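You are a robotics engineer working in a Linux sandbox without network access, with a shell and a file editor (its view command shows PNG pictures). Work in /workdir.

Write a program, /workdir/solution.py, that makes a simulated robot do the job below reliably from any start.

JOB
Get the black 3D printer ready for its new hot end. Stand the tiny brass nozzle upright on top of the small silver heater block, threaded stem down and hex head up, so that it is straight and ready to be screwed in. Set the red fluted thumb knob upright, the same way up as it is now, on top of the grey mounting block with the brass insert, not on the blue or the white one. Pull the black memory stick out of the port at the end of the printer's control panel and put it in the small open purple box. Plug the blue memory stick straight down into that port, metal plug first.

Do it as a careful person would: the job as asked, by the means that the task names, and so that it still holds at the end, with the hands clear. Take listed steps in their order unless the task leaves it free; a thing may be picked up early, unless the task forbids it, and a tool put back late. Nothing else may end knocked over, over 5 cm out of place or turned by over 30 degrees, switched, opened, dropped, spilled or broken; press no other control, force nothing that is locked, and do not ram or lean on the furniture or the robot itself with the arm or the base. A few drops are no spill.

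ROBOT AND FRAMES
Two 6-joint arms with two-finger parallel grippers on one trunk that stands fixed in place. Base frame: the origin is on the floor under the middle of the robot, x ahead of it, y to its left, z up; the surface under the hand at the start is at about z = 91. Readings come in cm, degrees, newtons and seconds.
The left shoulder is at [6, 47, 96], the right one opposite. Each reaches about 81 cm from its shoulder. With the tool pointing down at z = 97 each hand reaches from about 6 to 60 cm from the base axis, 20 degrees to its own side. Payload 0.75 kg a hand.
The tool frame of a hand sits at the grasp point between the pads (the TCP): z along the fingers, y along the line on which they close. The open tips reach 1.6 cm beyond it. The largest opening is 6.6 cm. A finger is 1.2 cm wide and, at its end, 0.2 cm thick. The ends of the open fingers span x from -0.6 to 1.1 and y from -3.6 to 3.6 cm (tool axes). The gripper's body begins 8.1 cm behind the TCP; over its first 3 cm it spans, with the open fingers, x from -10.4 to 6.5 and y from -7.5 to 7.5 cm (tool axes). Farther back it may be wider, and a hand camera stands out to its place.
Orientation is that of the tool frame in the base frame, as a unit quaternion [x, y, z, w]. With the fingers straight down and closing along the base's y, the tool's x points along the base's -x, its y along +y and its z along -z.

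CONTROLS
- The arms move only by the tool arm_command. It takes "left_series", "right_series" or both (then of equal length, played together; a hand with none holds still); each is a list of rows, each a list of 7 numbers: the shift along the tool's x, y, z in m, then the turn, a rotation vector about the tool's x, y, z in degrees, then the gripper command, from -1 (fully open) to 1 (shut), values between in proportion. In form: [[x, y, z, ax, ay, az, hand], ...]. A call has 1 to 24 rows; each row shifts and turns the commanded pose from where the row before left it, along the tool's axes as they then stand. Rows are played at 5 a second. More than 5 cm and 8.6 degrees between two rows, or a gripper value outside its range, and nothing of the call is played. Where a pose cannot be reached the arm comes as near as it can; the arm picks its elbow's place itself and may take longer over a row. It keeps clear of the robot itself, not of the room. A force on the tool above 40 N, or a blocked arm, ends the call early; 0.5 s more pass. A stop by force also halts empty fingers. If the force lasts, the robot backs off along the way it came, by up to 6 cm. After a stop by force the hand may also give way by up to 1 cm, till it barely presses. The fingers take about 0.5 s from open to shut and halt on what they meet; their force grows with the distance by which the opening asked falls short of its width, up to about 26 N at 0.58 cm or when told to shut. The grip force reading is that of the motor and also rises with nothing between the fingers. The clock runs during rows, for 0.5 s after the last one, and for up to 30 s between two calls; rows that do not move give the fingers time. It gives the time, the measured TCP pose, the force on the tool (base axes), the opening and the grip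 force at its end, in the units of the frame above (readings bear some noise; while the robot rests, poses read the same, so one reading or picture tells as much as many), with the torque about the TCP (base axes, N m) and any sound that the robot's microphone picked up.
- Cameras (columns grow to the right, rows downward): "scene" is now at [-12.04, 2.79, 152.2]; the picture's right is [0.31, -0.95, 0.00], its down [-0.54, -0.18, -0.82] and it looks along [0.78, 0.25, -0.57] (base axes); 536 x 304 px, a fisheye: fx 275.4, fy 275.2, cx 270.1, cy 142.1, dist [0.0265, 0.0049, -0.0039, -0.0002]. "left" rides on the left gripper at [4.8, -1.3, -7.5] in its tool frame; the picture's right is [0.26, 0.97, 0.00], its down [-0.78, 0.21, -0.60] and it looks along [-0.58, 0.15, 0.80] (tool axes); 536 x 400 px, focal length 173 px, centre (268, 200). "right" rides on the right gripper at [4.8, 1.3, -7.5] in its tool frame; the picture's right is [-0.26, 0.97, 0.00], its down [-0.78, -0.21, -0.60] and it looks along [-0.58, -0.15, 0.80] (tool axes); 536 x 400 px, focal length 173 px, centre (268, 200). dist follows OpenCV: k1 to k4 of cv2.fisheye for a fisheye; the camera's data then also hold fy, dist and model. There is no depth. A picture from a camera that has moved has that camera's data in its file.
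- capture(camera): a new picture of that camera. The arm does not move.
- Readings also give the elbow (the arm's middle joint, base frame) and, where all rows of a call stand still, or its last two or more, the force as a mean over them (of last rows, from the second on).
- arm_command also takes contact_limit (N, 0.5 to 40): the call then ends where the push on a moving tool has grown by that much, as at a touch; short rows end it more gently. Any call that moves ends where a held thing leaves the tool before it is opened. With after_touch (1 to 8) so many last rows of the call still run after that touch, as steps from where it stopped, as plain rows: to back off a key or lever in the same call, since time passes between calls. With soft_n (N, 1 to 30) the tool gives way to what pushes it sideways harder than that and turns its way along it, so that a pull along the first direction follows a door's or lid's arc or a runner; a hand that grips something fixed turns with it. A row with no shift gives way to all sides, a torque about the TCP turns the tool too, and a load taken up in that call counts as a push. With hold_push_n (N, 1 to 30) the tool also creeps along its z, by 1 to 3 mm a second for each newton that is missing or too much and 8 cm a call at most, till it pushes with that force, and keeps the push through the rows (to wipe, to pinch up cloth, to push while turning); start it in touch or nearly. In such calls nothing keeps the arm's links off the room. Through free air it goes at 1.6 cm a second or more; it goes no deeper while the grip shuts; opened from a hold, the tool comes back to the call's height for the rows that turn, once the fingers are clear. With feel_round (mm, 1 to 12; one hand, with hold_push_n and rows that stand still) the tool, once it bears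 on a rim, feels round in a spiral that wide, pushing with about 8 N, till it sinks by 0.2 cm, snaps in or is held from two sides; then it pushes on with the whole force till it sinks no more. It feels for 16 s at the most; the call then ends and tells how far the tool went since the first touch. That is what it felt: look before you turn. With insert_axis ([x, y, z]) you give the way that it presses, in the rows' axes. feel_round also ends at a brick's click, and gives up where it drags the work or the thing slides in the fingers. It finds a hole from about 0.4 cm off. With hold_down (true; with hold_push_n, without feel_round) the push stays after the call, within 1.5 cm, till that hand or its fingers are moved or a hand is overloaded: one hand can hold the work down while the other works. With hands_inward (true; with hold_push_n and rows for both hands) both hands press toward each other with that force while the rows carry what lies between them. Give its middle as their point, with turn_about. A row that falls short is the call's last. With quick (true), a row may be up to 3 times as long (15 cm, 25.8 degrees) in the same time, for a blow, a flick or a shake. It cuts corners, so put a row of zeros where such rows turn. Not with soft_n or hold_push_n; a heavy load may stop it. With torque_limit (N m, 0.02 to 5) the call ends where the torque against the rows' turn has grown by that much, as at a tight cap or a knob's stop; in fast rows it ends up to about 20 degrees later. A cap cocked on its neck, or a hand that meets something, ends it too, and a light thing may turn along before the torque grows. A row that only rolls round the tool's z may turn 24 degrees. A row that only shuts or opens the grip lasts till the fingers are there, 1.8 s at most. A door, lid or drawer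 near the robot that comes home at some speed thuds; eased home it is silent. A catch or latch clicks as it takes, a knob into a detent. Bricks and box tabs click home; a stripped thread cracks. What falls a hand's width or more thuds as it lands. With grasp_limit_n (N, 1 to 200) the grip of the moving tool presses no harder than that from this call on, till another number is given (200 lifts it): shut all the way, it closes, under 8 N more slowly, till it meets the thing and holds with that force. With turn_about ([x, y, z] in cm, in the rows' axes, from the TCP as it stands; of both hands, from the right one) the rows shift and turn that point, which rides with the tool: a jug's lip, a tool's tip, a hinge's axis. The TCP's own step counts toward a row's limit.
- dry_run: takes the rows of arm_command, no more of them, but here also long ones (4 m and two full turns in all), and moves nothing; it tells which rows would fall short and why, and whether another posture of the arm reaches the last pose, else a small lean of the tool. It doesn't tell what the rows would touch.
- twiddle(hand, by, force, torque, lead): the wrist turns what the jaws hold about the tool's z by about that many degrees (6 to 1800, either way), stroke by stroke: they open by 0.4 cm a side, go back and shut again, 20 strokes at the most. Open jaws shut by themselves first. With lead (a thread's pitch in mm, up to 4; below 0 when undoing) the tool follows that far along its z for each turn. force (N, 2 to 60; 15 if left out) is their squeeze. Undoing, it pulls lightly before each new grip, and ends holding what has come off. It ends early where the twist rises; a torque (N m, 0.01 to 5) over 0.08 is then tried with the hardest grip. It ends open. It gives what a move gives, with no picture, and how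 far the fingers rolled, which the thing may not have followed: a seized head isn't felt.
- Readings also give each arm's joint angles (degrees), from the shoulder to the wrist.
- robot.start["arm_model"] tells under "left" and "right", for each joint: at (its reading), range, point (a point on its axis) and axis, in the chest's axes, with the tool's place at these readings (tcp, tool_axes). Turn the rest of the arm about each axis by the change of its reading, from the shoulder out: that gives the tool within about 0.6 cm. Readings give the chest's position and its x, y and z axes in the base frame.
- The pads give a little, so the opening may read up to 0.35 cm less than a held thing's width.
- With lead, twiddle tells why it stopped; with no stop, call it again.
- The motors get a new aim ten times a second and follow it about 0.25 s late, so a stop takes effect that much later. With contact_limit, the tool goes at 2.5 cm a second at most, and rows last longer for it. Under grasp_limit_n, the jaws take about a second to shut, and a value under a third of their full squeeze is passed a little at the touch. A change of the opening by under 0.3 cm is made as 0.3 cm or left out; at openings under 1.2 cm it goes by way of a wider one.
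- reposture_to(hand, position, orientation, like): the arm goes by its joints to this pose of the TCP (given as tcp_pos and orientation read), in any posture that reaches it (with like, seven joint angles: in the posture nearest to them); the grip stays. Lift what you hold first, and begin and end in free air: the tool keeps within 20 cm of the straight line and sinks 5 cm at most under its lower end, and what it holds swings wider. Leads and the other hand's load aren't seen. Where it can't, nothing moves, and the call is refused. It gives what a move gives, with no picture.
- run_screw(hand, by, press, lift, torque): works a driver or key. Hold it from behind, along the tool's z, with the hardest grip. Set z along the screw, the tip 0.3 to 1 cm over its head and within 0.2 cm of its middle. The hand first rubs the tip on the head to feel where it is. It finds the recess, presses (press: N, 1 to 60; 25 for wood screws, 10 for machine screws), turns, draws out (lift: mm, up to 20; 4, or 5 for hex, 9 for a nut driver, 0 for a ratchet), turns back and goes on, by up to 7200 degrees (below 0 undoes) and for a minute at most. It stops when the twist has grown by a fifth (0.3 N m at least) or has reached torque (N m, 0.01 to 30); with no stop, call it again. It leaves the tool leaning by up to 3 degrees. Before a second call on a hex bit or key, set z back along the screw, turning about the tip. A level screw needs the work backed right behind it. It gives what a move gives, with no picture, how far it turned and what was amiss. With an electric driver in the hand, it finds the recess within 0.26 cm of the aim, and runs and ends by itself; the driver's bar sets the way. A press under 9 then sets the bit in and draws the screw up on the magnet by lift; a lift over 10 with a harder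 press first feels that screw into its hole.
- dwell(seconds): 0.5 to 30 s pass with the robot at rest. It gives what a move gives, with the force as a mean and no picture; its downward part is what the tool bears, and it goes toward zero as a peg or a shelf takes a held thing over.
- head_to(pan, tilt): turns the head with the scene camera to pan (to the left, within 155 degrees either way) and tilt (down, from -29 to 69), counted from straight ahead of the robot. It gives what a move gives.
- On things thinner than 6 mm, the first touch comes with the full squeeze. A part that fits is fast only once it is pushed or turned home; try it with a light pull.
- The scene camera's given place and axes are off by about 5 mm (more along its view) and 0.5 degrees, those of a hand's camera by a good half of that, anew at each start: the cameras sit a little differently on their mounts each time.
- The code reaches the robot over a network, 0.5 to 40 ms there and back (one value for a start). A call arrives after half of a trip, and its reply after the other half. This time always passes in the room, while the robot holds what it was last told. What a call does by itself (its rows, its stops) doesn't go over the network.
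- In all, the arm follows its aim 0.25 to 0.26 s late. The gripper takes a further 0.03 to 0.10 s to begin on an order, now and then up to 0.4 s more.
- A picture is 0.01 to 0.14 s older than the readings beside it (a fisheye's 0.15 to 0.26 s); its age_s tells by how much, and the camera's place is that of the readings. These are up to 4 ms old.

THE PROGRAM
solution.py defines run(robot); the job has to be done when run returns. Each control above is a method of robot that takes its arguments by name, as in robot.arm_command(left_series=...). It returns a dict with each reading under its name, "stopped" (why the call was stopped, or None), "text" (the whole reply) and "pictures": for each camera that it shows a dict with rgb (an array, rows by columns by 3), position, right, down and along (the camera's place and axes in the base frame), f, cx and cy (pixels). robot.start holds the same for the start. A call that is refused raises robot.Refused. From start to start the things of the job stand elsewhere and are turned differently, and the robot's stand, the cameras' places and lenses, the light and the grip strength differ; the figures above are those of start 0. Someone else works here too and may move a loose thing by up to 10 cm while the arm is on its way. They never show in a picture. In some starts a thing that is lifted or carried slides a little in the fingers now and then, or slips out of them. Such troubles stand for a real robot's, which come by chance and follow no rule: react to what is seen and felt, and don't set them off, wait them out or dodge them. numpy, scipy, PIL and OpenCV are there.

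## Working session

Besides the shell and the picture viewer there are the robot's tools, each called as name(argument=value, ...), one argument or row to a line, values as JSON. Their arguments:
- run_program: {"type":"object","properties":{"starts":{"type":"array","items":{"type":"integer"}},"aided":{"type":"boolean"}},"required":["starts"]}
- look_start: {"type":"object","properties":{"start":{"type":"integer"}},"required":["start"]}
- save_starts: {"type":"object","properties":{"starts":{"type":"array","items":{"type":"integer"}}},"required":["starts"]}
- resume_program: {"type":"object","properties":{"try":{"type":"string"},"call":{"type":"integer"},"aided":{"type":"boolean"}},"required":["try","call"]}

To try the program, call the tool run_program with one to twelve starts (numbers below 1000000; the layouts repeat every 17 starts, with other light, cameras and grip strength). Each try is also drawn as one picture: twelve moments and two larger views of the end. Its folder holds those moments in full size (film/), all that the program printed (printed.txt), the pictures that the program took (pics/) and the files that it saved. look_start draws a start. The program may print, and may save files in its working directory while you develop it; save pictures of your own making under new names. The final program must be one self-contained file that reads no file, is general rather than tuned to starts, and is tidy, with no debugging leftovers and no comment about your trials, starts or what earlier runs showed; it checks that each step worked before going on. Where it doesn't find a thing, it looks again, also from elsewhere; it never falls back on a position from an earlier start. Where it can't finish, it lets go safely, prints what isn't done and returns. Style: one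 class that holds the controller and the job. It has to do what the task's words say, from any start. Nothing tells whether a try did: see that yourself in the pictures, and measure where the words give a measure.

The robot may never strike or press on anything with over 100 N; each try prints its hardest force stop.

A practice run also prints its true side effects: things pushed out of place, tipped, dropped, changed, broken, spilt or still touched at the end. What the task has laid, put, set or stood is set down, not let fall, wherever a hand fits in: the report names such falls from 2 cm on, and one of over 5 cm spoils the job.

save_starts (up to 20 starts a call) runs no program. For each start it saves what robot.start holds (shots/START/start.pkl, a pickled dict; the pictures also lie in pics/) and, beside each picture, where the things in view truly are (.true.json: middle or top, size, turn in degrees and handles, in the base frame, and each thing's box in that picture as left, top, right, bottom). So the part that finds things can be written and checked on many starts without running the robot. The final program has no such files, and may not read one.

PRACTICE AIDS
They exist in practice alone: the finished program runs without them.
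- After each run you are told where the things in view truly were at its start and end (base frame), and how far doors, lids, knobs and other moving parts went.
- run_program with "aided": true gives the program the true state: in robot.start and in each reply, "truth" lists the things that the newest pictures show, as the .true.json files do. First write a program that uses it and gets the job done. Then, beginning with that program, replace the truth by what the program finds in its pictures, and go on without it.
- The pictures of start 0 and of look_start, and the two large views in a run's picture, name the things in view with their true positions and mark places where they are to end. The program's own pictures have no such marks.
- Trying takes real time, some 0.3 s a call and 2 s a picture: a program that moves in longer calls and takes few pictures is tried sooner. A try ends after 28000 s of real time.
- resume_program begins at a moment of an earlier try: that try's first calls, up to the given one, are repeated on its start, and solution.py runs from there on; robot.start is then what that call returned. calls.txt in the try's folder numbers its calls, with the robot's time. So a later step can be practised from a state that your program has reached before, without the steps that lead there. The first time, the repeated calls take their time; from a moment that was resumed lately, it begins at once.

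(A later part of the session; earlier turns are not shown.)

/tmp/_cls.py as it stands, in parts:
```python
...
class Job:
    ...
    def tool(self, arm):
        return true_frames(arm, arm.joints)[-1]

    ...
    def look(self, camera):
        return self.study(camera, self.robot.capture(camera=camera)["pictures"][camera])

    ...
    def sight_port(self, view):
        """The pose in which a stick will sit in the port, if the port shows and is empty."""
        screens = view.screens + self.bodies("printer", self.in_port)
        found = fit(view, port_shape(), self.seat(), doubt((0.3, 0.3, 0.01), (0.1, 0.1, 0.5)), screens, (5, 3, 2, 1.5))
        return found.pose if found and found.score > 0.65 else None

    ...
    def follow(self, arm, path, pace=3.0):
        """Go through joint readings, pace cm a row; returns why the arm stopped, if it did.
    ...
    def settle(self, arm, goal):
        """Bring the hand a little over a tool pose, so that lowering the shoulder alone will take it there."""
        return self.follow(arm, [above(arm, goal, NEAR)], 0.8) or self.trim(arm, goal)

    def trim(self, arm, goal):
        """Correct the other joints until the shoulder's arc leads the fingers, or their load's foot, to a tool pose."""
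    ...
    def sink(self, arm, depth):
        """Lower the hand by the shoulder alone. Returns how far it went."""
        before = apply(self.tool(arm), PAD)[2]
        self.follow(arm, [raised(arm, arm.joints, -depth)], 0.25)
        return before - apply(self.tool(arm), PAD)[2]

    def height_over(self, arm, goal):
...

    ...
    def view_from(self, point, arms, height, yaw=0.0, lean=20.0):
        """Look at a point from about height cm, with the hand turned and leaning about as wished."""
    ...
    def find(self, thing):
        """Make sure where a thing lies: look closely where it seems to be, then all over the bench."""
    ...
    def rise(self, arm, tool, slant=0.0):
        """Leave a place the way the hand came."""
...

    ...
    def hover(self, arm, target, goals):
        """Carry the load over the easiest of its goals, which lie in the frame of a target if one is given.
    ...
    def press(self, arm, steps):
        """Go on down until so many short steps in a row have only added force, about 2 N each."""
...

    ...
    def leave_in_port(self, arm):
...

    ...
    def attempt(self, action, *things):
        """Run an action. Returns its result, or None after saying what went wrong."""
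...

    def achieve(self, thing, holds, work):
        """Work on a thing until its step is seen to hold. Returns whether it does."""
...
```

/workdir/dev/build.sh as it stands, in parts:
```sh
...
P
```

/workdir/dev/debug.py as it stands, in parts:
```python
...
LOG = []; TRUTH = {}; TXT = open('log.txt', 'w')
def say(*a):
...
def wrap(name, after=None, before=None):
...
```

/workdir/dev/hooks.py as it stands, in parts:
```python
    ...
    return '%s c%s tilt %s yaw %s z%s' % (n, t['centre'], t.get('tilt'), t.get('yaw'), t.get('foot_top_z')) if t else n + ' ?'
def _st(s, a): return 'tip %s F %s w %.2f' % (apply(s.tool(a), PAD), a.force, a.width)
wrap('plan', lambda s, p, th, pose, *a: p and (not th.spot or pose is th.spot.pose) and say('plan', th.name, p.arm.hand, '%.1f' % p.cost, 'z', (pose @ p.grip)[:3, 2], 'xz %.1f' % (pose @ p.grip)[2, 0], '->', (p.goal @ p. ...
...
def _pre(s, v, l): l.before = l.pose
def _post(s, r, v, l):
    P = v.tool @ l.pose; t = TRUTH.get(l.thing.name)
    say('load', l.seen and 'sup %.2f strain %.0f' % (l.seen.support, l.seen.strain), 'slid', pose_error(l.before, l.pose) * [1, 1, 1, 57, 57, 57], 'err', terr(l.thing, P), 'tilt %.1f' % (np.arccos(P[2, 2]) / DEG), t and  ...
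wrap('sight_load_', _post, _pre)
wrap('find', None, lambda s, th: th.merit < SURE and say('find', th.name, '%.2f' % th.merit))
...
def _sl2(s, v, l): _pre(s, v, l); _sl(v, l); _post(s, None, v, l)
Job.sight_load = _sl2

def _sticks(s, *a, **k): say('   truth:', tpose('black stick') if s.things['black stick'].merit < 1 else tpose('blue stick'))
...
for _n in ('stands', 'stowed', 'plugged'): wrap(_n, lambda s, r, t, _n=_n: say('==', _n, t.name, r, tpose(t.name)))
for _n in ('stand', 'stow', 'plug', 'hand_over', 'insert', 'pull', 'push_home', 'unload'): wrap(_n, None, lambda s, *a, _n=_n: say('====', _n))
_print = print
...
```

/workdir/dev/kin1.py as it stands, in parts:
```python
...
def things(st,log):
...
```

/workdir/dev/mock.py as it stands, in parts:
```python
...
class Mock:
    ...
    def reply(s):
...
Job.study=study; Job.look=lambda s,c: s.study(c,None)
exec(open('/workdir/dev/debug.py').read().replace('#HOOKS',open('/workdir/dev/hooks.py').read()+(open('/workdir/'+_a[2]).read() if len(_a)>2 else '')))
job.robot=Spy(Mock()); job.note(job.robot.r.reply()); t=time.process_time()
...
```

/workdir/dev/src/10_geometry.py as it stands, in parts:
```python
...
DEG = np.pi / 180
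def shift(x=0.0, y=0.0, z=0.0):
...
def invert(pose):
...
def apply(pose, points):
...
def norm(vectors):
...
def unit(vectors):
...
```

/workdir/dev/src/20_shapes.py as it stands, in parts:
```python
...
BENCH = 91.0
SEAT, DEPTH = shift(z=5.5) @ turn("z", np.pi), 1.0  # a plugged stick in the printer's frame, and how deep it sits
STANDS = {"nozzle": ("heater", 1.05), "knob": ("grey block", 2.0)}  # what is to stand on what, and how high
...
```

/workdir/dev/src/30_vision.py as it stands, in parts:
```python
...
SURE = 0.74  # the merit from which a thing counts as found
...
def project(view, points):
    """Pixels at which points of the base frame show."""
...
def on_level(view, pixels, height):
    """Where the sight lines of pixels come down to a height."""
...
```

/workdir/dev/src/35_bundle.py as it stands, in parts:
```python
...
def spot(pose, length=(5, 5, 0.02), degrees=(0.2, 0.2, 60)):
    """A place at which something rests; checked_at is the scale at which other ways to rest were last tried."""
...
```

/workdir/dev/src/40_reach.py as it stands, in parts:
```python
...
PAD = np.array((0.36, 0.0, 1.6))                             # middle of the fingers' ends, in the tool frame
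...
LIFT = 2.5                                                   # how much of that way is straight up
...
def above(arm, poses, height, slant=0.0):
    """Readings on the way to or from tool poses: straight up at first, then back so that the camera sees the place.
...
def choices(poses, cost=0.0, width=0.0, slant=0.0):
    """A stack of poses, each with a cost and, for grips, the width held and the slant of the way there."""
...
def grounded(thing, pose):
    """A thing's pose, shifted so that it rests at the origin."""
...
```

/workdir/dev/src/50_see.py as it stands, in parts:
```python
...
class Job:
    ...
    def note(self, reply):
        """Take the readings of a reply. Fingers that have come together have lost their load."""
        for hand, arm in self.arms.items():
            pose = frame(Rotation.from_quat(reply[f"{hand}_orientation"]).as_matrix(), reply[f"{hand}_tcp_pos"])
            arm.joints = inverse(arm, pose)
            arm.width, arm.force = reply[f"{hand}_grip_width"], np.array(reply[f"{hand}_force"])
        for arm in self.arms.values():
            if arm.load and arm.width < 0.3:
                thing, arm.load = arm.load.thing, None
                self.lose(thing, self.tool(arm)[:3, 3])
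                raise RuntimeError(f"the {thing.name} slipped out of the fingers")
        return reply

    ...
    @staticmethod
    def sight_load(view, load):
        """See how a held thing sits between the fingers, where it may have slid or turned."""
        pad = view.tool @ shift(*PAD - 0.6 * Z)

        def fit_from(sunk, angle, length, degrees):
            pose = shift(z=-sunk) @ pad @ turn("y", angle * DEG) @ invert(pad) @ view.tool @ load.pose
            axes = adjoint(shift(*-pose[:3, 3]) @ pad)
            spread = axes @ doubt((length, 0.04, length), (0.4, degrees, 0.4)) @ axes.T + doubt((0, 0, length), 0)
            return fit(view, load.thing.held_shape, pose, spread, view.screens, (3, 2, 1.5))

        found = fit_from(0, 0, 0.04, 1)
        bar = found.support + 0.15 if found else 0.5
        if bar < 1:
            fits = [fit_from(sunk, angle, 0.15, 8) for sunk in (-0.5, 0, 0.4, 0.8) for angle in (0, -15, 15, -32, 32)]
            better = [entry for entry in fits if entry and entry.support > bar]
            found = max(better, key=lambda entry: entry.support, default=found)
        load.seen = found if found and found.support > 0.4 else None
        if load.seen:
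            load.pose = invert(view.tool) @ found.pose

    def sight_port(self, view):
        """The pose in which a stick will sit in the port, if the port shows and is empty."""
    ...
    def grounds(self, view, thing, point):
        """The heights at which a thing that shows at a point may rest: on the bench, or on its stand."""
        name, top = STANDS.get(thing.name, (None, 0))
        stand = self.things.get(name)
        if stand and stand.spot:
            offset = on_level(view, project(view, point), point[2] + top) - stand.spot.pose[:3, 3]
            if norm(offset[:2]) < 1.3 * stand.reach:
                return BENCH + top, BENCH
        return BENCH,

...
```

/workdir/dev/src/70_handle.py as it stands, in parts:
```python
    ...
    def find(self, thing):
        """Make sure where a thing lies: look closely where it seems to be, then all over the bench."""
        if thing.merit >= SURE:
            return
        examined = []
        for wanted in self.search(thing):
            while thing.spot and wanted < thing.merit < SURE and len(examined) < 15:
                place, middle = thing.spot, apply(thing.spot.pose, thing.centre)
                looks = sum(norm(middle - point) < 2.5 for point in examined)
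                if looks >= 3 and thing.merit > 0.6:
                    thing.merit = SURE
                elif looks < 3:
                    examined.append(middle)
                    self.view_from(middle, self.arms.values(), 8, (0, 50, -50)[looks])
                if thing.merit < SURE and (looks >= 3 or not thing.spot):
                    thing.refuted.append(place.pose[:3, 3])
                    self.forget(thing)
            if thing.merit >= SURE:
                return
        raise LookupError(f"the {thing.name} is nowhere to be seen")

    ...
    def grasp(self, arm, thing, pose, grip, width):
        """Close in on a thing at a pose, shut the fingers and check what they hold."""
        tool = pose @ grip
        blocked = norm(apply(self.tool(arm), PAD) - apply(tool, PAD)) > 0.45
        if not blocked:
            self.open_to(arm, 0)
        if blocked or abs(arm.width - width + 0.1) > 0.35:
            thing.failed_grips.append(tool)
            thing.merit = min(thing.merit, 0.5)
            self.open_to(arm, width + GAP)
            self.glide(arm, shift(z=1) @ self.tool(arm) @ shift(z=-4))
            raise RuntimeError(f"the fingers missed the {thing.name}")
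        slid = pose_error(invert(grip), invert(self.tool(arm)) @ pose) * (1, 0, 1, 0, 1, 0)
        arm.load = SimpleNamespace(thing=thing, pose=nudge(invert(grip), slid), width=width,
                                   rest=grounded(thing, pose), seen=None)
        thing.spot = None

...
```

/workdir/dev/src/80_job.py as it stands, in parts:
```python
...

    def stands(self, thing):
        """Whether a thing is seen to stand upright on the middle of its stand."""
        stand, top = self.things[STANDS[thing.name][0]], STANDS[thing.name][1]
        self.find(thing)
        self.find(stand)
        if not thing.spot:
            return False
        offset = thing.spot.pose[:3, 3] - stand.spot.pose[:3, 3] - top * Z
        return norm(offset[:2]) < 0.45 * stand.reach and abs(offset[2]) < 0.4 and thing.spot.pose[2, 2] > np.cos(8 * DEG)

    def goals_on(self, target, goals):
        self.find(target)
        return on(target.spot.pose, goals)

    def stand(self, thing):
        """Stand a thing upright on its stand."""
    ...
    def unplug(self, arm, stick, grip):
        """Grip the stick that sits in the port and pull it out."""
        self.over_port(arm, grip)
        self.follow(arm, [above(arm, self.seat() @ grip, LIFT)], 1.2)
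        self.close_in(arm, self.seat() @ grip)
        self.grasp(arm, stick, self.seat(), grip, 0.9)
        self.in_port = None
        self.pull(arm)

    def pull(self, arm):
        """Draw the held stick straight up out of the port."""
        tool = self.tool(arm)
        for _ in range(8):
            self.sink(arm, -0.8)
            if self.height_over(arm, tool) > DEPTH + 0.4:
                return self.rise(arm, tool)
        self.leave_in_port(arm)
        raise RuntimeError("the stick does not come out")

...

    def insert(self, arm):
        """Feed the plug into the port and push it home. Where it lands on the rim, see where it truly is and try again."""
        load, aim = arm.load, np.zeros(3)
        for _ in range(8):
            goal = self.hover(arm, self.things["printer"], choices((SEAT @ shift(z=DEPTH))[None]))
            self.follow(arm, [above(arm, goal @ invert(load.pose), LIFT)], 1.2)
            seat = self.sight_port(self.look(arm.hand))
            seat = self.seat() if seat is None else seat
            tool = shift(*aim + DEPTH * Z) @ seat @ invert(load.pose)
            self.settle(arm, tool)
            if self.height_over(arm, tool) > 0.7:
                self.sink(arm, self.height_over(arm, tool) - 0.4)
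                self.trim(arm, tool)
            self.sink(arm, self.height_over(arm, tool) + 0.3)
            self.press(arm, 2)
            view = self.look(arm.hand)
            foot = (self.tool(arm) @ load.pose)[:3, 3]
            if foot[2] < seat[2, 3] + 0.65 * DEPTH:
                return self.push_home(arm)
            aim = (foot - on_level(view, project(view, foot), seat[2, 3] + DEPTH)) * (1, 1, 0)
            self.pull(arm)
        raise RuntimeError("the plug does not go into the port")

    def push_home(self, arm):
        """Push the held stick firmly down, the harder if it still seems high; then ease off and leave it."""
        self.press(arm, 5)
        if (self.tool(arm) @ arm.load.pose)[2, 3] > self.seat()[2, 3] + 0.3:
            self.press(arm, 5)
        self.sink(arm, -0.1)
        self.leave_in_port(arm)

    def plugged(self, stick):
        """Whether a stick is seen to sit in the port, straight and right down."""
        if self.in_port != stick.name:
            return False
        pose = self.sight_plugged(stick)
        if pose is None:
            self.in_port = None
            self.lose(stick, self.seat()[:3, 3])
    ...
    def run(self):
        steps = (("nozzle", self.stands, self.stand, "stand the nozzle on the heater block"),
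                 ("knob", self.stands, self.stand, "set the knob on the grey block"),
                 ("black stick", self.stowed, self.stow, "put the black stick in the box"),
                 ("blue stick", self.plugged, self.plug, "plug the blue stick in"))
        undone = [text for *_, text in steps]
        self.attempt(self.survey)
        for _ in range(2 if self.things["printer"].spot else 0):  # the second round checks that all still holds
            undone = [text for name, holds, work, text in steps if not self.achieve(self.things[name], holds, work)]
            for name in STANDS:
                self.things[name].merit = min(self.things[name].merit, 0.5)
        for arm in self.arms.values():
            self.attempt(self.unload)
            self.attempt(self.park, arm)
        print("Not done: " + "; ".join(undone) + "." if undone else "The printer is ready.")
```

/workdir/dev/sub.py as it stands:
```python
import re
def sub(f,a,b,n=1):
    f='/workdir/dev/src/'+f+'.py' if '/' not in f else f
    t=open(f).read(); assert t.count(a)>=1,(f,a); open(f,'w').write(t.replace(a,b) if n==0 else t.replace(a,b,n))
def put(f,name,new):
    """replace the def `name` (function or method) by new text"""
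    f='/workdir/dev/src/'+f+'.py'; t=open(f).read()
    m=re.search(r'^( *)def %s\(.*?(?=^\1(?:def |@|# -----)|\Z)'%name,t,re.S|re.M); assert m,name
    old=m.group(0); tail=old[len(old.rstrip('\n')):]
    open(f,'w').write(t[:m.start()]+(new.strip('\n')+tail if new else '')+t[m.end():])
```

```bash
cd /workdir; sed -i "s/\.py',/',/; s/^S='dev.*//" /tmp/p1.py; sed -i "1s/.*/exec(open('dev\/sub.py').read())/" /tmp/p1.py; cat >> /tmp/p1.py <<'E'
put('50_see','sight_load','''
    def sight_load(view, load):
        """See how a held thing sits between the fingers, where it may have slid or turned."""
        found = fit_held(view, load, 0, 0, 0.04, 1)
        bar = found.support + 0.15 if found else 0.5
        if bar < 1:
            fits = [fit_held(view, load, sunk, angle, 0.15, 8)
                    for sunk in (-0.5, 0, 0.4, 0.8) for angle in (0, -15, 15, -32, 32)]
            better = [entry for entry in fits if entry and entry.support > bar]
            found = max(better, key=lambda entry: entry.support, default=found)
        if found and found.support > 0.4:
            load.pose = invert(view.tool) @ found.pose

    @staticmethod
    def sight_foot(view, load, level):
        """See more closely how a held thing sits, now that its foot is known to bear at a level."""
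        fits = [fit_held(view, load, (view.tool @ load.pose)[2, 3] - level, angle, 0.015, 2) for angle in (0, -3, 3, -6, 6)]
        found = max(filter(None, fits), key=lambda entry: entry.support, default=None)
        if found and found.support > 0.35:
            load.pose = invert(view.tool) @ found.pose
''')
sub('50_see','''        if stand and stand.spot:
            offset = on_level(view, project(view, point), point[2] + top) - stand.spot.pose[:3, 3]
''','''        if stand and stand.last_place is not None:
            offset = on_level(view, project(view, point), point[2] + top) - stand.last_place
''')
sub('50_see','''            arm.width, arm.force = reply[f"{hand}_grip_width"], np.array(reply[f"{hand}_force"])''','''            arm.width = reply[f"{hand}_grip_width"]''')
sub('70_handle','''                    thing.merit = SURE
''','''                    thing.merit, thing.last_place = SURE, middle
''')
sub('70_handle','''        blocked = norm(apply(self.tool(arm), PAD) - apply(tool, PAD)) > 0.45
''','''        offset = apply(self.tool(arm), PAD) - apply(tool, PAD)
        blocked = norm(np.maximum(offset, (-np.inf, -np.inf, 0))) > 0.45
''')
sub('70_handle','''width=width,
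                                   rest=grounded(thing, pose), seen=None)''','''width=width, rest=grounded(thing, pose))''')
put('80_job','stands','''
    def stands(self, thing):
        """Whether a thing is seen to stand upright on the middle of its stand."""
        stand, top = self.things[STANDS[thing.name][0]], STANDS[thing.name][1]
        if stand.last_place is None:
            self.find(stand)
        self.find(thing)
        offset = thing.spot.pose[:3, 3] - np.r_[stand.last_place[:2], BENCH + top]
        return norm(offset[:2]) < 0.45 * stand.reach and abs(offset[2]) < 0.4 and thing.spot.pose[2, 2] > np.cos(8 * DEG)

    def revisit(self, thing):
        """Look at a thing again. If it no longer shows in its place, it will have to be found anew."""
        if thing.spot and self.view_from(apply(thing.spot.pose, thing.centre), self.arms.values(), 8) is not thing.seen:
            thing.merit = min(thing.merit, 0.5)
''')
sub('80_job','''        self.pull(arm)

    def pull''','''        self.pull(arm)
        self.rise(arm, self.seat() @ grip)

    def pull''')
sub('80_job','''                return self.rise(arm, tool)
        self.leave_in_port''','''                return
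        self.leave_in_port''')
put('80_job','insert','''
    def insert(self, arm):
        """Feed the plug into the port and push it home. Where it lands on the rim, see how far off and try again.

        The hand aims a little short, as it drifts outward when it comes down and presses.
        """
        load, aim = arm.load, -0.12 * unit((self.seat()[:3, 3] - arm.shoulder) * (1, 1, 0))
        goal = self.hover(arm, self.things["printer"], choices((SEAT @ shift(z=DEPTH))[None]))
        self.follow(arm, [above(arm, goal @ invert(load.pose), LIFT)], 1.2)
        seat = self.sight_port(self.look(arm.hand))
        seat = self.seat() if seat is None else seat
        for _ in range(8):
            self.land(arm, shift(*aim + DEPTH * Z) @ seat @ invert(load.pose))
            if (self.tool(arm) @ load.pose)[2, 3] < seat[2, 3] + 0.7 * DEPTH:
                if self.push_home(arm):
                    return
            else:
                self.sight_foot(self.look(arm.hand), load, seat[2, 3] + DEPTH)
                aim -= np.clip(0.4 * (self.tool(arm) @ load.pose - seat)[:3, 3], -0.1, 0.1) * (1, 1, 0)
            self.pull(arm)
        self.rise(arm, self.tool(arm))
        raise RuntimeError("the plug does not go into the port")

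    def land(self, arm, tool):
        """Come down on a tool pose as exactly as can be, and press lightly."""
        self.settle(arm, tool)
        if self.height_over(arm, tool) > 0.7:
            self.sink(arm, self.height_over(arm, tool) - 0.4)
            self.trim(arm, tool)
        self.sink(arm, self.height_over(arm, tool) + 0.3)
        self.press(arm, 2)
''')
put('80_job','push_home','''
    def push_home(self, arm):
        """Push the held stick firmly down, harder if it stays high. Returns whether it was seen in and left there."""
        for limit in (0.3, 0.55):
            self.press(arm, 5)
            self.look(arm.hand)
            pose = invert(self.seat()) @ self.tool(arm) @ arm.load.pose
            if pose[2, 2] < np.cos(10 * DEG):
                break
            if pose[2, 3] < limit * DEPTH:
                self.sink(arm, -0.1)
                self.leave_in_port(arm)
                return True
        return False
''')
sub('80_job','''        for _ in range(2 if self.things["printer"].spot else 0):  # the second round checks that all still holds
            undone = [text for name, holds, work, text in steps if not self.achieve(self.things[name], holds, work)]
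            for name in STANDS:
                self.things[name].merit = min(self.things[name].merit, 0.5)
''','''        for checking in (False, True) if self.things["printer"].spot else ():
            for name in STANDS if checking else ():
                self.attempt(self.revisit, self.things[name])
            undone = [text for name, holds, work, text in steps if not self.achieve(self.things[name], holds, work)]
''')
E
python3 /tmp/p1.py && python3 - <<'E'
exec(open('/workdir/dev/sub.py').read())
f='/workdir/dev/hooks.py'
sub(f,"apply(s.tool(a), PAD), a.force, a.width)","apply(s.tool(a), PAD), next((r[a.hand + '_force'] for _, _, r in LOG[::-1] if a.hand + '_force' in r), None), a.width)")
sub(f,"l.seen and 'sup %.2f strain %.0f' % (l.seen.support, l.seen.strain), ","l.pose is not l.before, ")
sub(f,"Job.sight_load = _sl2\n","""Job.sight_load = staticmethod(lambda v, l: _sl2(None, v, l))
_sf = Job.sight_foot
def _sf2(s, v, l, z):
    _pre(s, v, l); _sf(v, l, z); P = v.tool @ l.pose; t = TRUTH.get('blue stick')
    say('foot', l.pose is not l.before, 'before', (v.tool @ l.before - s.seat())[:3, 3], 'after', (P - s.seat())[:3, 3], 'axis', P[:2, 2] / DEG, t and (np.subtract(t['centre'], TRUTH['printer']['top']), t['tilt']))
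Job.sight_foot = _sf2
wrap('land', lambda s, r, a, t: say('landed', (s.tool(a) @ a.load.pose - s.seat())[:3, 3], 'aim', (t @ a.load.pose - s.seat())[:2, 3]))
""")
E
dev/build.sh dev; cat dev/mock.py | head -40; time python3 dev/mock.py 0 | tail -5
```

```text
1939 lines
# python3 dev/mock.py START [exp.py]: kinematic smoke test with perfect sight (no pictures)
import sys; _a=sys.argv[:]; __name__='x'; exec(open('/workdir/dev/plan_test.py').read())
os.makedirs('/tmp/rp',exist_ok=True); os.chdir('/tmp/rp')
job=setup(int(_a[1])); REAL={n:t.spot.pose for n,t in job.things.items() if t.spot}
class Mock:
    class Refused(Exception): pass
    def __init__(s): s.start=job.robot.start; s.w={h:6.6 for h in job.arms}; s.p={h:forward(a,a.home) for h,a in job.arms.items()}; s.hold={}
    def reply(s):
        r=dict(stopped=None,text='',pictures={},clock=0)
        for h,a in job.arms.items():
            r.update({h+'_orientation':Rotation.from_matrix(s.p[h][:3,:3]).as_quat(),h+'_tcp_pos':s.p[h][:3,3],h+'_grip_width':s.w[h],h+'_force':np.zeros(3),h+'_torque':np.zeros(3)})
        return r
    def arm_command(s,**k):
        for h in job.arms:
            for row in k.get(h+'_series',[]):
                assert len(row)==7 and all(type(x) is float for x in row) and np.isfinite(row).all(),row
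                assert norm(np.array(row[:3]))<=.05 and norm(np.array(row[3:6]))<=8.6,row
                s.p[h]=s.p[h]@from_twist(np.array(row[:6])*np.repeat((100,DEG),3)); s.w[h]=3.3*(1-row[6])
                if h in s.hold:
                    n,rel,w=s.hold[h]; REAL[n]=s.p[h]@rel
                    if s.w[h]>w:
                        del s.hold[h]
                        if n in STANDS and REAL[n][2,3]<93.5: REAL[n]=REAL[n].copy(); REAL[n][2,3]=BENCH+(STANDS[n][1] if norm((REAL[n]-REAL[STANDS[n][0]])[:2,3])<1 else 0); s.fix=n
                elif s.w[h]<.3:
                    for n,P in REAL.items():
                        if n in('nozzle','knob','blue stick','black stick') and h not in s.hold and norm(apply(P,job.things[n].centre)-apply(s.p[h],PAD))<2.6:
                            rel=invert(s.p[h])@P; s.hold[h]=(n,rel,{'nozzle':.7,'knob':3.7}.get(n,1.7 if abs(rel[1,0])>.5 else .8))
                if h in s.hold: s.w[h]=s.hold[h][2]
        json.dumps(k)
        return s.reply()
    def __getattr__(s,n): return lambda **k: s.reply()
REAL['black stick']=REAL['printer']@SEAT
SLACK[:]=0; DROOP[:]=0
def study(s,cam,pic):
    v=SimpleNamespace(camera=cam,sightings=[],pose=np.eye(4),screens=[]); s.views.append(v); held=[a.load.thing.name for a in s.arms.values() if a.load]
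    for n,t in s.things.items():
        if n==s.in_port: continue
        if not t.spot and n not in held: t.spot=spot(REAL[n])
        if t.spot and n in STANDS and t.merit<SURE: t.spot=spot(REAL[n])
        if t.spot: t.merit=1.; t.seen=vTraceback (most recent call last):
  File "/workdir/dev/mock.py", line 50, in <module>
    (globals().get('experiment') or Job.run)(job)
    ~~~~~~~~~~~~~~~~~~~~~~~~~~~~~~~~~~~~~~~~^^^^^
  File "/tmp/_cls.py", line 919, in run
    undone = [text for name, holds, work, text in steps if not self.achieve(self.things[name], holds, work)]
                                                               ~~~~~~~~~~~~^^^^^^^^^^^^^^^^^^^^^^^^^^^^^^^^
  File "/tmp/_cls.py", line 898, in achieve
    if not self.holder(thing) and self.attempt(holds, thing):
                                  ~~~~~~~~~~~~^^^^^^^^^^^^^^
  File "/tmp/_cls.py", line 889, in attempt
    return action(*things)
  File "<string>", line 33, in g
  File "/tmp/_cls.py", line 688, in stands
    offset = thing.spot.pose[:3, 3] - np.r_[stand.last_place[:2], BENCH + top]
                                            ~~~~~~~~~~~~~~~~^^^^
TypeError: 'NoneType' object is not subscriptable

real	0m1.926s
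user	0m2.064s
sys	0m0.061s
```

```bash
cd /workdir; sed -i 's/if t.spot: t.merit=1.; t.seen=v/if t.spot: t.merit=1.; t.seen=v; t.last_place=apply(t.spot.pose,t.centre)/' dev/mock.py; sed -n 41,52p dev/mock.py; time python3 dev/mock.py 0 | tail -5
```

```text
    for a in s.arms.values():
        if a.load: a.load.seen=SimpleNamespace(support=1,strain=0,score=1,pose=s.tool(a)@a.load.pose)
    return v
Job.sight_port=lambda s,v: None if any(norm((REAL[n]-s.seat())[:3,3])<1.5 and not s.holder(s.things[n]) for n in ('black stick','blue stick')) else s.seat()
Job.sight_plugged=lambda s,t: s.view_from(apply(s.seat(),(0,0,3)),s.arms.values(),8,0,35) and s.seat()
Job.stowed=lambda s,t: norm((REAL['black stick']-REAL['box'])[:3,3])<4
Job.study=study; Job.look=lambda s,c: s.study(c,None)
exec(open('/workdir/dev/debug.py').read().replace('#HOOKS',open('/workdir/dev/hooks.py').read()+(open('/workdir/'+_a[2]).read() if len(_a)>2 else '')))
job.robot=Spy(Mock()); job.note(job.robot.r.reply()); t=time.process_time()
(globals().get('experiment') or Job.run)(job)
print('calls',len(LOG),'views',len(job.views),'cpu %.1f'%(time.process_time()-t),{n:P[:3,3] for n,P in REAL.items()})
The printer is ready.
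calls 130 views 37 cpu 25.9 {'printer': array([46. , -9.6, 91. ]), 'knob': array([54.75, 23.92, 93.  ]), 'box': array([32.8,  1.3, 91. ]), 'blue stick': array([45.82, -9.81, 91.63]), 'grey block': array([54.8, 23.9, 91. ]), 'nozzle': array([46.73, 13.83, 92.05]), 'heater': array([46.8, 13.8, 91. ]), 'black stick': array([35.22,  0.48, 90.88])}
real	0m19.744s
user	0m26.054s
sys	0m0.494s
```

run_program(
  starts=[25,26,31,32,33,20,30,21,28,29,34,39],
  aided=true,
)

```text
start 25: the program ran to its end; ended at 289 s after 166 calls; force stops 0; side effects: none; picture: runs/017_start25/film.png
truly, at the start (base frame, cm): brass nozzle middle [38.4, 2.4, 92.0], turned 74.0 degrees; heater block middle [50.1, 13.0, 91.5], turned 78.0 degrees; red fluted knob middle [35.3, 25.4, 92.0], turned 14.0 degrees; grey mounting block middle [55.0, 10.5, 92.0], turned 92.0 degrees; black memory stick middle [46.0, -9.6, 99.1], turned -180.0 degrees; purple project box middle [39.2, -5.4, 92.3], turned -178.0 degrees; blue memory stick middle [45.4, 22.1, 91.4], turned 70.0 degrees; printer one stick port top [46.0, -9.6, 96.5], turned 180.0 degrees; printer one back right levelling wheel middle [48.2, -50.7, 98.0], turned to 0.0 degrees (shut -180.0, open 180.0); printer two power button middle [18.3, -72.1, 102.8], slid to -0.0 (shut 0.0, open 0.2); printer one front right levelling wheel middle [48.2, -25.3, 98.0], turned to 0.0 degrees (shut -180.0, open 180.0); printer one print head middle [61.1, -36.9, 122.7], slid to 0.0 (shut -13.0, open 14.0); printer one bed middle [61.0, -38.0, 100.1], slid to 0.0 (shut -9.0, open 7.0); printer one gantry middle [67.9, -39.0, 123.1], slid to 16.0 (shut 0.0, open 36.0); blank memory stick middle [58.0, 42.0, 93.6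], turned 90.0 degrees; printer two start button middle [-2.0, -72.6, 103.2], slid to -0.0 (shut 0.0, open 0.2)
truly, at the end (base frame, cm): brass nozzle middle [50.1, 13.0, 93.1], turned 69.0 degrees; heater block middle [50.1, 13.0, 91.5], turned 78.0 degrees; red fluted knob middle [55.0, 10.5, 94.0], turned -12.0 degrees; grey mounting block middle [55.0, 10.5, 92.0], turned 92.0 degrees; purple project box middle [39.2, -5.4, 92.3], turned -178.0 degrees; blue memory stick middle [46.1, -9.5, 99.1], turned -175.0 degrees; printer one stick port top [46.0, -9.6, 96.5], turned 180.0 degrees; printer two power button middle [18.3, -72.1, 102.8], slid to -0.0 (shut 0.0, open 0.2); printer one back right levelling wheel middle [48.2, -50.7, 98.0], turned to 0.0 degrees (shut -180.0, open 180.0); printer one front right levelling wheel middle [48.2, -25.3, 98.0], turned to 0.0 degrees (shut -180.0, open 180.0); printer two mode dial middle [3.5, -72.7, 104.0], turned to -0.0 degrees (shut 0.0, open 240.0); printer two start button middle [-2.0, -72.6, 103.2], slid to -0.0 (shut 0.0, open 0.2); blank memory stick middle [58.0, 42.0, 93.6], turned 90.0 degrees; printer two stop button middle [-6.0, -71.8, 102.6], slid to -0.0 (shut 0.0, open 0.2); printer one bed middle [61.0, -38.0, 100.1], slid to 0.0 (shut -9.0, open 7.0); printer one print head middle [61.1, -36.9, 122.7], slid to 0.0 (shut -13.0, open 14.0)
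truly, parts that move: printer one back right levelling wheel turns from -180 (shut) to 180 (open) degrees: 0 at the start, 0 to 0 on the way, 0 at the end; printer two power button slides from 0 (shut) to 2 (open) mm: -0 at the start, -0 to -0 on the way, -0 at the end; printer one front right levelling wheel turns from -180 (shut) to 180 (open) degrees: 0 at the start, 0 to 0 on the way, 0 at the end; printer one print head slides from -130 (shut) to 140 (open) mm: 0 at the start, 0 to 0 on the way, 0 at the end; printer one bed slides from -90 (shut) to 70 (open) mm: 0 at the start, 0 to 0 on the way, 0 at the end; printer one gantry slides from 0 (shut) to 360 (open) mm: 160 at the start, 160 to 160 on the way, 160 at the end; printer two start button slides from 0 (shut) to 2 (open) mm: -0 at the start, -0 to -0 on the way, -0 at the end; printer two stop button slides from 0 (shut) to 2 (open) mm: -0 at the start, -0 to -0 on the way, -0 at the end
The printer is ready.
calls 166 pics 40 clock 288 real 478 cpu 34

start 26: the program ran to its end; ended at 313 s after 191 calls; force stops 0; side effects: none; picture: runs/017_start26/film.png
truly, at the start (base frame, cm): heater block middle [52.9, 7.7, 91.5], turned -17.0 degrees; red fluted knob middle [38.2, 11.8, 92.0], turned 120.0 degrees; grey mounting block middle [59.6, -0.5, 92.0], turned -6.0 degrees; black memory stick middle [51.0, -14.6, 99.1], turned -180.0 degrees; purple project box middle [38.9, -18.7, 92.3], turned -26.0 degrees; blue memory stick middle [50.4, 17.1, 91.4], turned 70.0 degrees; printer one stick port top [51.0, -14.6, 96.5], turned 180.0 degrees; printer one front right levelling wheel middle [53.2, -30.3, 98.0], turned to 0.0 degrees (shut -180.0, open 180.0);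 blank memory stick middle [63.0, 37.0, 93.6], turned 90.0 degrees; ball bearing middle [63.0, 45.0, 91.3], turned 90.0 degrees
truly, at the end (base frame, cm): red fluted knob middle [59.7, -0.6, 94.0], turned 44.0 degrees; grey mounting block middle [59.6, -0.5, 92.0], turned -6.0 degrees; purple project box middle [38.9, -18.7, 92.3], turned -26.0 degrees; blue memory stick middle [51.2, -14.6, 99.1], turned -178.0 degrees; printer one stick port top [51.0, -14.6, 96.5], turned 180.0 degrees; printer two power button middle [23.3, -77.1, 102.8], slid to -0.0 (shut 0.0, open 0.2); printer one back right levelling wheel middle [53.2, -55.7, 98.0], turned to 0.0 degrees (shut -180.0, open 180.0); printer one front right levelling wheel middle [53.2, -30.3, 98.0], turned to 0.0 degrees (shut -180.0, open 180.0); printer two mode dial middle [8.5, -77.7, 104.0], turned to -0.0 degrees (shut 0.0, open 240.0); blank memory stick middle [63.0, 37.0, 93.6], turned 90.0 degrees
truly, parts that move: printer one front right levelling wheel turns from -180 (shut) to 180 (open) degrees: 0 at the start, 0 to 0 on the way, 0 at the end; printer two mode dial turns from 0 (shut) to 240 (open) degrees: -0 at the start, -0 to -0 on the way, -0 at the end; printer two start button slides from 0 (shut) to 2 (open) mm: -0 at the start, -0 to -0 on the way, -0 at the end; printer two stop button slides from 0 (shut) to 2 (open) mm: -0 at the start, -0 to -0 on the way, -0 at the end; printer two power button slides from 0 (shut) to 2 (open) mm: -0 at the start, -0 to -0 on the way, -0 at the end; printer one back right levelling wheel turns from -180 (shut) to 180 (open) degrees: 0 at the start, 0 to 0 on the way, 0 at the end; printer one mode dial turns from 0 (shut) to 240 (open) degrees: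 -0 at the start, -0 to -0 on the way, -0 at the end; printer one bed slides from -90 (shut) to 70 (open) mm: 0 at the start, 0 to 0 on the way, 0 at the end
The printer is ready.
calls 191 pics 43 clock 313 real 505 cpu 31

start 31: the program ran to its end; ended at 295 s after 176 calls; force stops 4, the hardest at 40 N; side effects: none; picture: runs/017_start31/film.png
truly, at the start (base frame, cm): brass nozzle middle [35.2, -6.1, 92.0], turned 133.0 degrees; heater block middle [60.7, -19.8, 91.5], turned -120.0 degrees; red fluted knob middle [36.4, -13.9, 92.0], turned 28.0 degrees; grey mounting block middle [59.4, -14.0, 92.0], turned -120.0 degrees; black memory stick middle [46.0, -29.6, 99.1], turned -180.0 degrees; purple project box middle [41.1, -23.8, 92.3], turned 134.0 degrees; blue memory stick middle [45.4, 2.1, 91.4], turned 70.0 degrees; printer one stick port top [46.0, -29.6, 96.5], turned 180.0 degrees; printer one front right levelling wheel middle [48.2, -45.3, 98.0], turned to 0.0 degrees (shut -180.0, open 180.0); orange gearbox gear middle [58.0, 55.0, 91.6], turned 90.0 degrees; blue gearbox gear middle [58.0, 63.0, 91.6], turned 90.0 degrees; printer one mode dial middle [63.0, -27.2, 95.5], turned to -0.0 degrees (shut 0.0, open 240.0); blank memory stick middle [58.0, 22.0, 93.6], turned 90.0 degrees
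truly, at the end (base frame, cm): heater block middle [60.7, -19.8, 91.5], turned -120.0 degrees; red fluted knob middle [59.5, -14.0, 94.0], turned 41.0 degrees; grey mounting block middle [59.4, -14.0, 92.0], turned -120.0 degrees; black memory stick middle [41.6, -24.2, 92.3], turned -45.0 degrees; purple project box middle [41.1, -23.8, 92.3], turned 134.0 degrees; blue memory stick middle [46.0, -29.5, 99.1], turned -180.0 degrees; printer one stick port top [46.0, -29.6, 96.5], turned 180.0 degrees; printer one front right levelling wheel middle [48.2, -45.3, 98.0], turned to 0.0 degrees (shut -180.0, open 180.0); printer one stop button middle [53.5, -26.3, 94.1], slid to -0.0 (shut 0.0, open 0.2); printer one start button middle [57.5, -27.1, 94.7], slid to -0.0 (shut 0.0, open 0.2); orange gearbox gear middle [58.0, 55.0, 91.6], turned 90.0 degrees; printer one bed middle [61.0, -58.0, 100.1], slid to 0.0 (shut -9.0, open 7.0); printer one print head middle [61.1, -56.9, 122.7], slid to 0.0 (shut -13.0, open 14.0)
truly, parts that move: printer one front right levelling wheel turns from -180 (shut) to 180 (open) degrees: 0 at the start, 0 to 0 on the way, 0 at the end; printer one mode dial turns from 0 (shut) to 240 (open) degrees: -0 at the start, -0 to -0 on the way, -0 at the end; printer one bed slides from -90 (shut) to 70 (open) mm: 0 at the start, 0 to 0 on the way, 0 at the end; printer one print head slides from -130 (shut) to 140 (open) mm: 0 at the start, 0 to 0 on the way, 0 at the end; printer one front left levelling wheel turns from -180 (shut) to 180 (open) degrees: 0 at the start, 0 to 0 on the way, 0 at the end; printer one stop button slides from 0 (shut) to 2 (open) mm: -0 at the start, -0 to -0 on the way, -0 at the end; printer one start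 button slides from 0 (shut) to 2 (open) mm: -0 at the start, -0 to -0 on the way, -0 at the end; printer one power button slides from 0 (shut) to 2 (open) mm: -0 at the start, -0 to -0 on the way, -0 at the end
Trouble: the arm met something.
The printer is ready.
calls 176 pics 47 clock 295 real 482 cpu 34

start 32: the program ran to its end; ended at 412 s after 244 calls; force stops 0; side effects: none; picture: runs/017_start32/film.png
truly, at the start (base frame, cm): heater block middle [62.7, -18.3, 91.5], turned -3.0 degrees; red fluted knob middle [46.2, -3.4, 92.0], turned 172.0 degrees; grey mounting block middle [55.6, -9.6, 92.0], turned 71.0 degrees; black memory stick middle [46.0, -29.6, 99.1], turned -180.0 degrees; purple project box middle [42.5, -24.5, 92.3], turned -121.0 degrees; blue memory stick middle [45.4, 2.1, 91.4], turned 70.0 degrees; printer one stick port top [46.0, -29.6, 96.5], turned 180.0 degrees; printer one stop button middle [53.5, -26.3, 94.1], slid to -0.0 (shut 0.0, open 0.2); printer one front right levelling wheel middle [48.2, -45.3, 98.0], turned to 0.0 degrees (shut -180.0, open 180.0); orange gearbox gear middle [58.0, 55.0, 91.6], turned 90.0 degrees; blue gearbox gear middle [58.0, 63.0, 91.6], turned 90.0 degrees; printer one mode dial middle [63.0, -27.2, 95.5], turned to -0.0 degrees (shut 0.0, open 240.0); ball bearing middle [58.0, 30.0, 91.3], turned 90.0 degrees; blank memory stick middle [58.0, 22.0, 93.6], turned 90.0 degrees
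truly, at the end (base frame, cm): heater block middle [62.7, -18.3, 91.5], turned -3.0 degrees; red fluted knob middle [55.7, -9.7, 94.0], turned -173.0 degrees; grey mounting block middle [55.6, -9.6, 92.0], turned 71.0 degrees; black memory stick middle [42.9, -24.6, 92.3], turned -92.0 degrees; purple project box middle [42.5, -24.5, 92.3], turned -121.0 degrees; blue memory stick middle [46.1, -29.5, 99.1], turned -180.0 degrees; printer one stick port top [46.0, -29.6, 96.5], turned 180.0 degrees; printer one front right levelling wheel middle [48.2, -45.3, 98.0], turned to 0.0 degrees (shut -180.0, open 180.0); printer one stop button middle [53.5, -26.3, 94.1], slid to -0.0 (shut 0.0, open 0.2); orange gearbox gear middle [58.0, 55.0, 91.6], turned 90.0 degrees; printer one bed middle [61.0, -58.0, 100.1], slid to 0.0 (shut -9.0, open 7.0); printer one print head middle [61.1, -56.9, 122.7], slid to 0.0 (shut -13.0, open 14.0)
truly, parts that move: printer one stop button slides from 0 (shut) to 2 (open) mm: -0 at the start, -0 to -0 on the way, -0 at the end; printer one front right levelling wheel turns from -180 (shut) to 180 (open) degrees: 0 at the start, 0 to 0 on the way, 0 at the end; printer one mode dial turns from 0 (shut) to 240 (open) degrees: -0 at the start, -0 to -0 on the way, -0 at the end; printer one bed slides from -90 (shut) to 70 (open) mm: 0 at the start, 0 to 0 on the way, 0 at the end; printer one print head slides from -130 (shut) to 140 (open) mm: 0 at the start, 0 to 0 on the way, 0 at the end; printer one front left levelling wheel turns from -180 (shut) to 180 (open) degrees: 0 at the start, 0 to 0 on the way, 0 at the end; printer one start button slides from 0 (shut) to 2 (open) mm: -0 at the start, -0 to -0 on the way, -0 at the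 end; printer one power button slides from 0 (shut) to 2 (open) mm: -0 at the start, -0 to -0 on the way, -0 at the end
The printer is ready.
calls 244 pics 64 clock 412 real 689 cpu 65

start 33: the program ran to its end; ended at 320 s after 184 calls; force stops 0; side effects: none; picture: runs/017_start33/film.png
truly, at the start (base frame, cm): heater block middle [47.6, 2.1, 91.5], turned -81.0 degrees; red fluted knob middle [36.6, 20.5, 92.0], turned -38.0 degrees; grey mounting block middle [64.4, 18.0, 92.0], turned -167.0 degrees; black memory stick middle [46.0, -9.6, 99.1], turned -180.0 degrees; purple project box middle [34.2, -11.5, 92.3], turned 43.0 degrees; blue memory stick middle [45.4, 22.1, 91.4], turned 70.0 degrees; printer one stick port top [46.0, -9.6, 96.5], turned 180.0 degrees; printer one back right levelling wheel middle [48.2, -50.7, 98.0], turned to 0.0 degrees (shut -180.0, open 180.0); printer two power button middle [18.3, -72.1, 102.8], slid to -0.0 (shut 0.0, open 0.2); printer one front right levelling wheel middle [48.2, -25.3, 98.0], turned to 0.0 degrees (shut -180.0, open 180.0); printer one print head middle [61.1, -36.9, 122.7], slid to 0.0 (shut -13.0, open 14.0); printer one bed middle [61.0, -38.0, 100.1], slid to 0.0 (shut -9.0, open 7.0); printer one gantry middle [67.9, -39.0, 123.1], slid to 16.0 (shut 0.0, open 36.0); printer two start button middle [-2.0, -72.6, 103.2], slid to -0.0 (shut 0.0, open 0.2)
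truly, at the end (base frame, cm): brass nozzle middle [47.6, 2.2, 93.1], turned 31.0 degrees; heater block middle [47.6, 2.1, 91.5], turned -81.0 degrees; red fluted knob middle [64.5, 18.1, 94.0], turned 33.0 degrees; grey mounting block middle [64.4, 18.0, 92.0], turned -167.0 degrees; black memory stick middle [34.5, -11.4, 92.3], turned 40.0 degrees; purple project box middle [34.3, -11.4, 92.3], turned 43.0 degrees; blue memory stick middle [46.0, -9.6, 99.1], turned -180.0 degrees; printer one stick port top [46.0, -9.6, 96.5], turned 180.0 degrees; printer two power button middle [18.3, -72.1, 102.8], slid to -0.0 (shut 0.0, open 0.2); printer one back right levelling wheel middle [48.2, -50.7, 98.0], turned to 0.0 degrees (shut -180.0, open 180.0); printer one front right levelling wheel middle [48.2, -25.3, 98.0], turned to 0.0 degrees (shut -180.0, open 180.0); printer two mode dial middle [3.5, -72.7, 104.0], turned to -0.0 degrees (shut 0.0, open 240.0); printer two start button middle [-2.0, -72.6, 103.2], slid to -0.0 (shut 0.0, open 0.2); blank memory stick middle [58.0, 42.0, 93.6], turned 90.0 degrees; printer two stop button middle [-6.0, -71.8, 102.6], slid to -0.0 (shut 0.0, open 0.2); printer one bed middle [61.0, -38.0, 100.1], slid to 0.0 (shut -9.0, open 7.0)
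truly, parts that move: printer one back right levelling wheel turns from -180 (shut) to 180 (open) degrees: 0 at the start, 0 to 0 on the way, 0 at the end; printer two power button slides from 0 (shut) to 2 (open) mm: -0 at the start, -0 to -0 on the way, -0 at the end; printer one front right levelling wheel turns from -180 (shut) to 180 (open) degrees: 0 at the start, 0 to 0 on the way, 0 at the end; printer one print head slides from -130 (shut) to 140 (open) mm: 0 at the start, 0 to 0 on the way, 0 at the end; printer one bed slides from -90 (shut) to 70 (open) mm: 0 at the start, 0 to 0 on the way, 0 at the end; printer one gantry slides from 0 (shut) to 360 (open) mm: 160 at the start, 160 to 160 on the way, 160 at the end; printer two start button slides from 0 (shut) to 2 (open) mm: -0 at the start, -0 to -0 on the way, -0 at the end; printer two mode dial turns from 0 (shut) to 240 (open) degrees: -0 at the start, -0 to -0 on the way, -0 at the end
The printer is ready.
calls 184 pics 44 clock 320 real 516 cpu 36

start 20: the program ran to its end; ended at 324 s after 179 calls; force stops 0; side effects: none; picture: runs/017_start20/film.png
truly, at the start (base frame, cm): brass nozzle middle [35.6, 5.9, 92.0], turned 160.0 degrees; heater block middle [43.9, -0.3, 91.5], turned -98.0 degrees; red fluted knob middle [45.6, 6.7, 92.0], turned -146.0 degrees; grey mounting block middle [58.8, 3.3, 92.0], turned -104.0 degrees; black memory stick middle [46.0, -9.6, 99.1], turned -180.0 degrees; purple project box middle [37.5, -8.0, 92.3], turned -163.0 degrees; blue memory stick middle [45.4, 22.1, 91.4], turned 70.0 degrees; printer one stick port top [46.0, -9.6, 96.5], turned 180.0 degrees; printer one front right levelling wheel middle [48.2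, -25.3, 98.0], turned to 0.0 degrees (shut -180.0, open 180.0); printer one mode dial middle [63.0, -7.2, 95.5], turned to -0.0 degrees (shut 0.0, open 240.0); printer one print head middle [61.1, -36.9, 122.7], slid to 0.0 (shut -13.0, open 14.0)
truly, at the end (base frame, cm): red fluted knob middle [58.9, 3.4, 94.0], turned -143.0 degrees; grey mounting block middle [58.8, 3.3, 92.0], turned -104.0 degrees; black memory stick middle [37.6, -8.1, 92.3], turned 14.0 degrees; purple project box middle [37.5, -8.0, 92.3], turned -163.0 degrees; blue memory stick middle [46.0, -9.5, 99.1], turned -179.0 degrees; printer one stick port top [46.0, -9.6, 96.5], turned 180.0 degrees; printer two power button middle [18.3, -72.1, 102.8], slid to -0.0 (shut 0.0, open 0.2); printer one back right levelling wheel middle [48.2, -50.7, 98.0], turned to 0.0 degrees (shut -180.0, open 180.0); printer one front right levelling wheel middle [48.2, -25.3, 98.0], turned to 0.0 degrees (shut -180.0, open 180.0); printer two mode dial middle [3.5, -72.7, 104.0], turned to -0.0 degrees (shut 0.0, open 240.0); printer two start button middle [-2.0, -72.6, 103.2], slid to -0.0 (shut 0.0, open 0.2); blank memory stick middle [58.0, 42.0, 93.6], turned 90.0 degrees; printer one bed middle [61.0, -38.0, 100.1], slid to 0.0 (shut -9.0, open 7.0); printer one print head middle [61.1, -36.9, 122.7], slid to 0.0 (shut -13.0, open 14.0)
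truly, parts that move: printer one front right levelling wheel turns from -180 (shut) to 180 (open) degrees: 0 at the start, 0 to 0 on the way, 0 at the end; printer one mode dial turns from 0 (shut) to 240 (open) degrees: -0 at the start, -0 to -0 on the way, -0 at the end; printer one print head slides from -130 (shut) to 140 (open) mm: 0 at the start, 0 to 0 on the way, 0 at the end; printer two power button slides from 0 (shut) to 2 (open) mm: -0 at the start, -0 to -0 on the way, -0 at the end; printer one back right levelling wheel turns from -180 (shut) to 180 (open) degrees: 0 at the start, 0 to 0 on the way, 0 at the end; printer one bed slides from -90 (shut) to 70 (open) mm: 0 at the start, 0 to 0 on the way, 0 at the end; printer two mode dial turns from 0 (shut) to 240 (open) degrees: -0 at the start, -0 to -0 on the way, -0 at the end; printer two start button slides from 0 (shut) to 2 (open) mm: -0 at the start, -0 to -0 on the way, -0 at the end
Trouble: the fingers missed the blue stick.
The printer is ready.
calls 179 pics 47 clock 324 real 522 cpu 38

start 30: the program ran to its end; ended at 419 s after 234 calls; force stops 0; side effects: none; picture: runs/017_start30/film.png
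truly, at the start (base frame, cm): brass nozzle middle [34.3, 7.3, 92.0], turned -30.0 degrees; heater block middle [42.1, 12.7, 91.5], turned -132.0 degrees; red fluted knob middle [52.7, 15.8, 92.0], turned 8.0 degrees; grey mounting block middle [59.9, 4.2, 92.0], turned 49.0 degrees; black memory stick middle [46.0, -9.6, 99.1], turned -180.0 degrees; purple project box middle [33.4, -10.1, 92.3], turned 65.0 degrees; blue memory stick middle [45.4, 22.1, 91.4], turned 70.0 degrees; printer one stick port top [46.0, -9.6, 96.5], turned 180.0 degrees; printer one back right levelling wheel middle [48.2, -50.7, 98.0], turned to 0.0 degrees (shut -180.0, open 180.0); printer two power button middle [18.3, -72.1, 102.8], slid to -0.0 (shut 0.0, open 0.2); printer one print head middle [61.1, -36.9, 122.7], slid to 0.0 (shut -13.0, open 14.0); printer one front right levelling wheel middle [48.2, -25.3, 98.0], turned to 0.0 degrees (shut -180.0, open 180.0); printer one bed middle [61.0, -38.0, 100.1], slid to 0.0 (shut -9.0, open 7.0); printer one gantry middle [67.9, -39.0, 123.1], slid to 16.0 (shut 0.0, open 36.0); printer two start button middle [-2.0, -72.6, 103.2], slid to -0.0 (shut 0.0, open 0.2)
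truly, at the end (base frame, cm): red fluted knob middle [59.8, 4.0, 94.0], turned 34.0 degrees; grey mounting block middle [59.9, 4.2, 92.0], turned 49.0 degrees; black memory stick middle [33.4, -9.9, 92.3], turned 66.0 degrees; purple project box middle [33.4, -10.0, 92.3], turned 65.0 degrees; blue memory stick middle [46.1, -9.5, 99.1], turned -175.0 degrees; printer one stick port top [46.0, -9.6, 96.5], turned 180.0 degrees; printer two power button middle [18.3, -72.1, 102.8], slid to -0.0 (shut 0.0, open 0.2); printer one back right levelling wheel middle [48.2, -50.7, 98.0], turned to 0.0 degrees (shut -180.0, open 180.0); printer one front right levelling wheel middle [48.2, -25.3, 98.0], turned to 0.0 degrees (shut -180.0, open 180.0); printer two mode dial middle [3.5, -72.7, 104.0], turned to -0.0 degrees (shut 0.0, open 240.0); printer two start button middle [-2.0, -72.6, 103.2], slid to -0.0 (shut 0.0, open 0.2); blank memory stick middle [58.0, 42.0, 93.6], turned 90.0 degrees; printer two stop button middle [-6.0, -71.8, 102.6], slid to -0.0 (shut 0.0, open 0.2); printer one bed middle [61.0, -38.0, 100.1], slid to 0.0 (shut -9.0, open 7.0); printer one print head middle [61.1, -36.9, 122.7], slid to 0.0 (shut -13.0, open 14.0)
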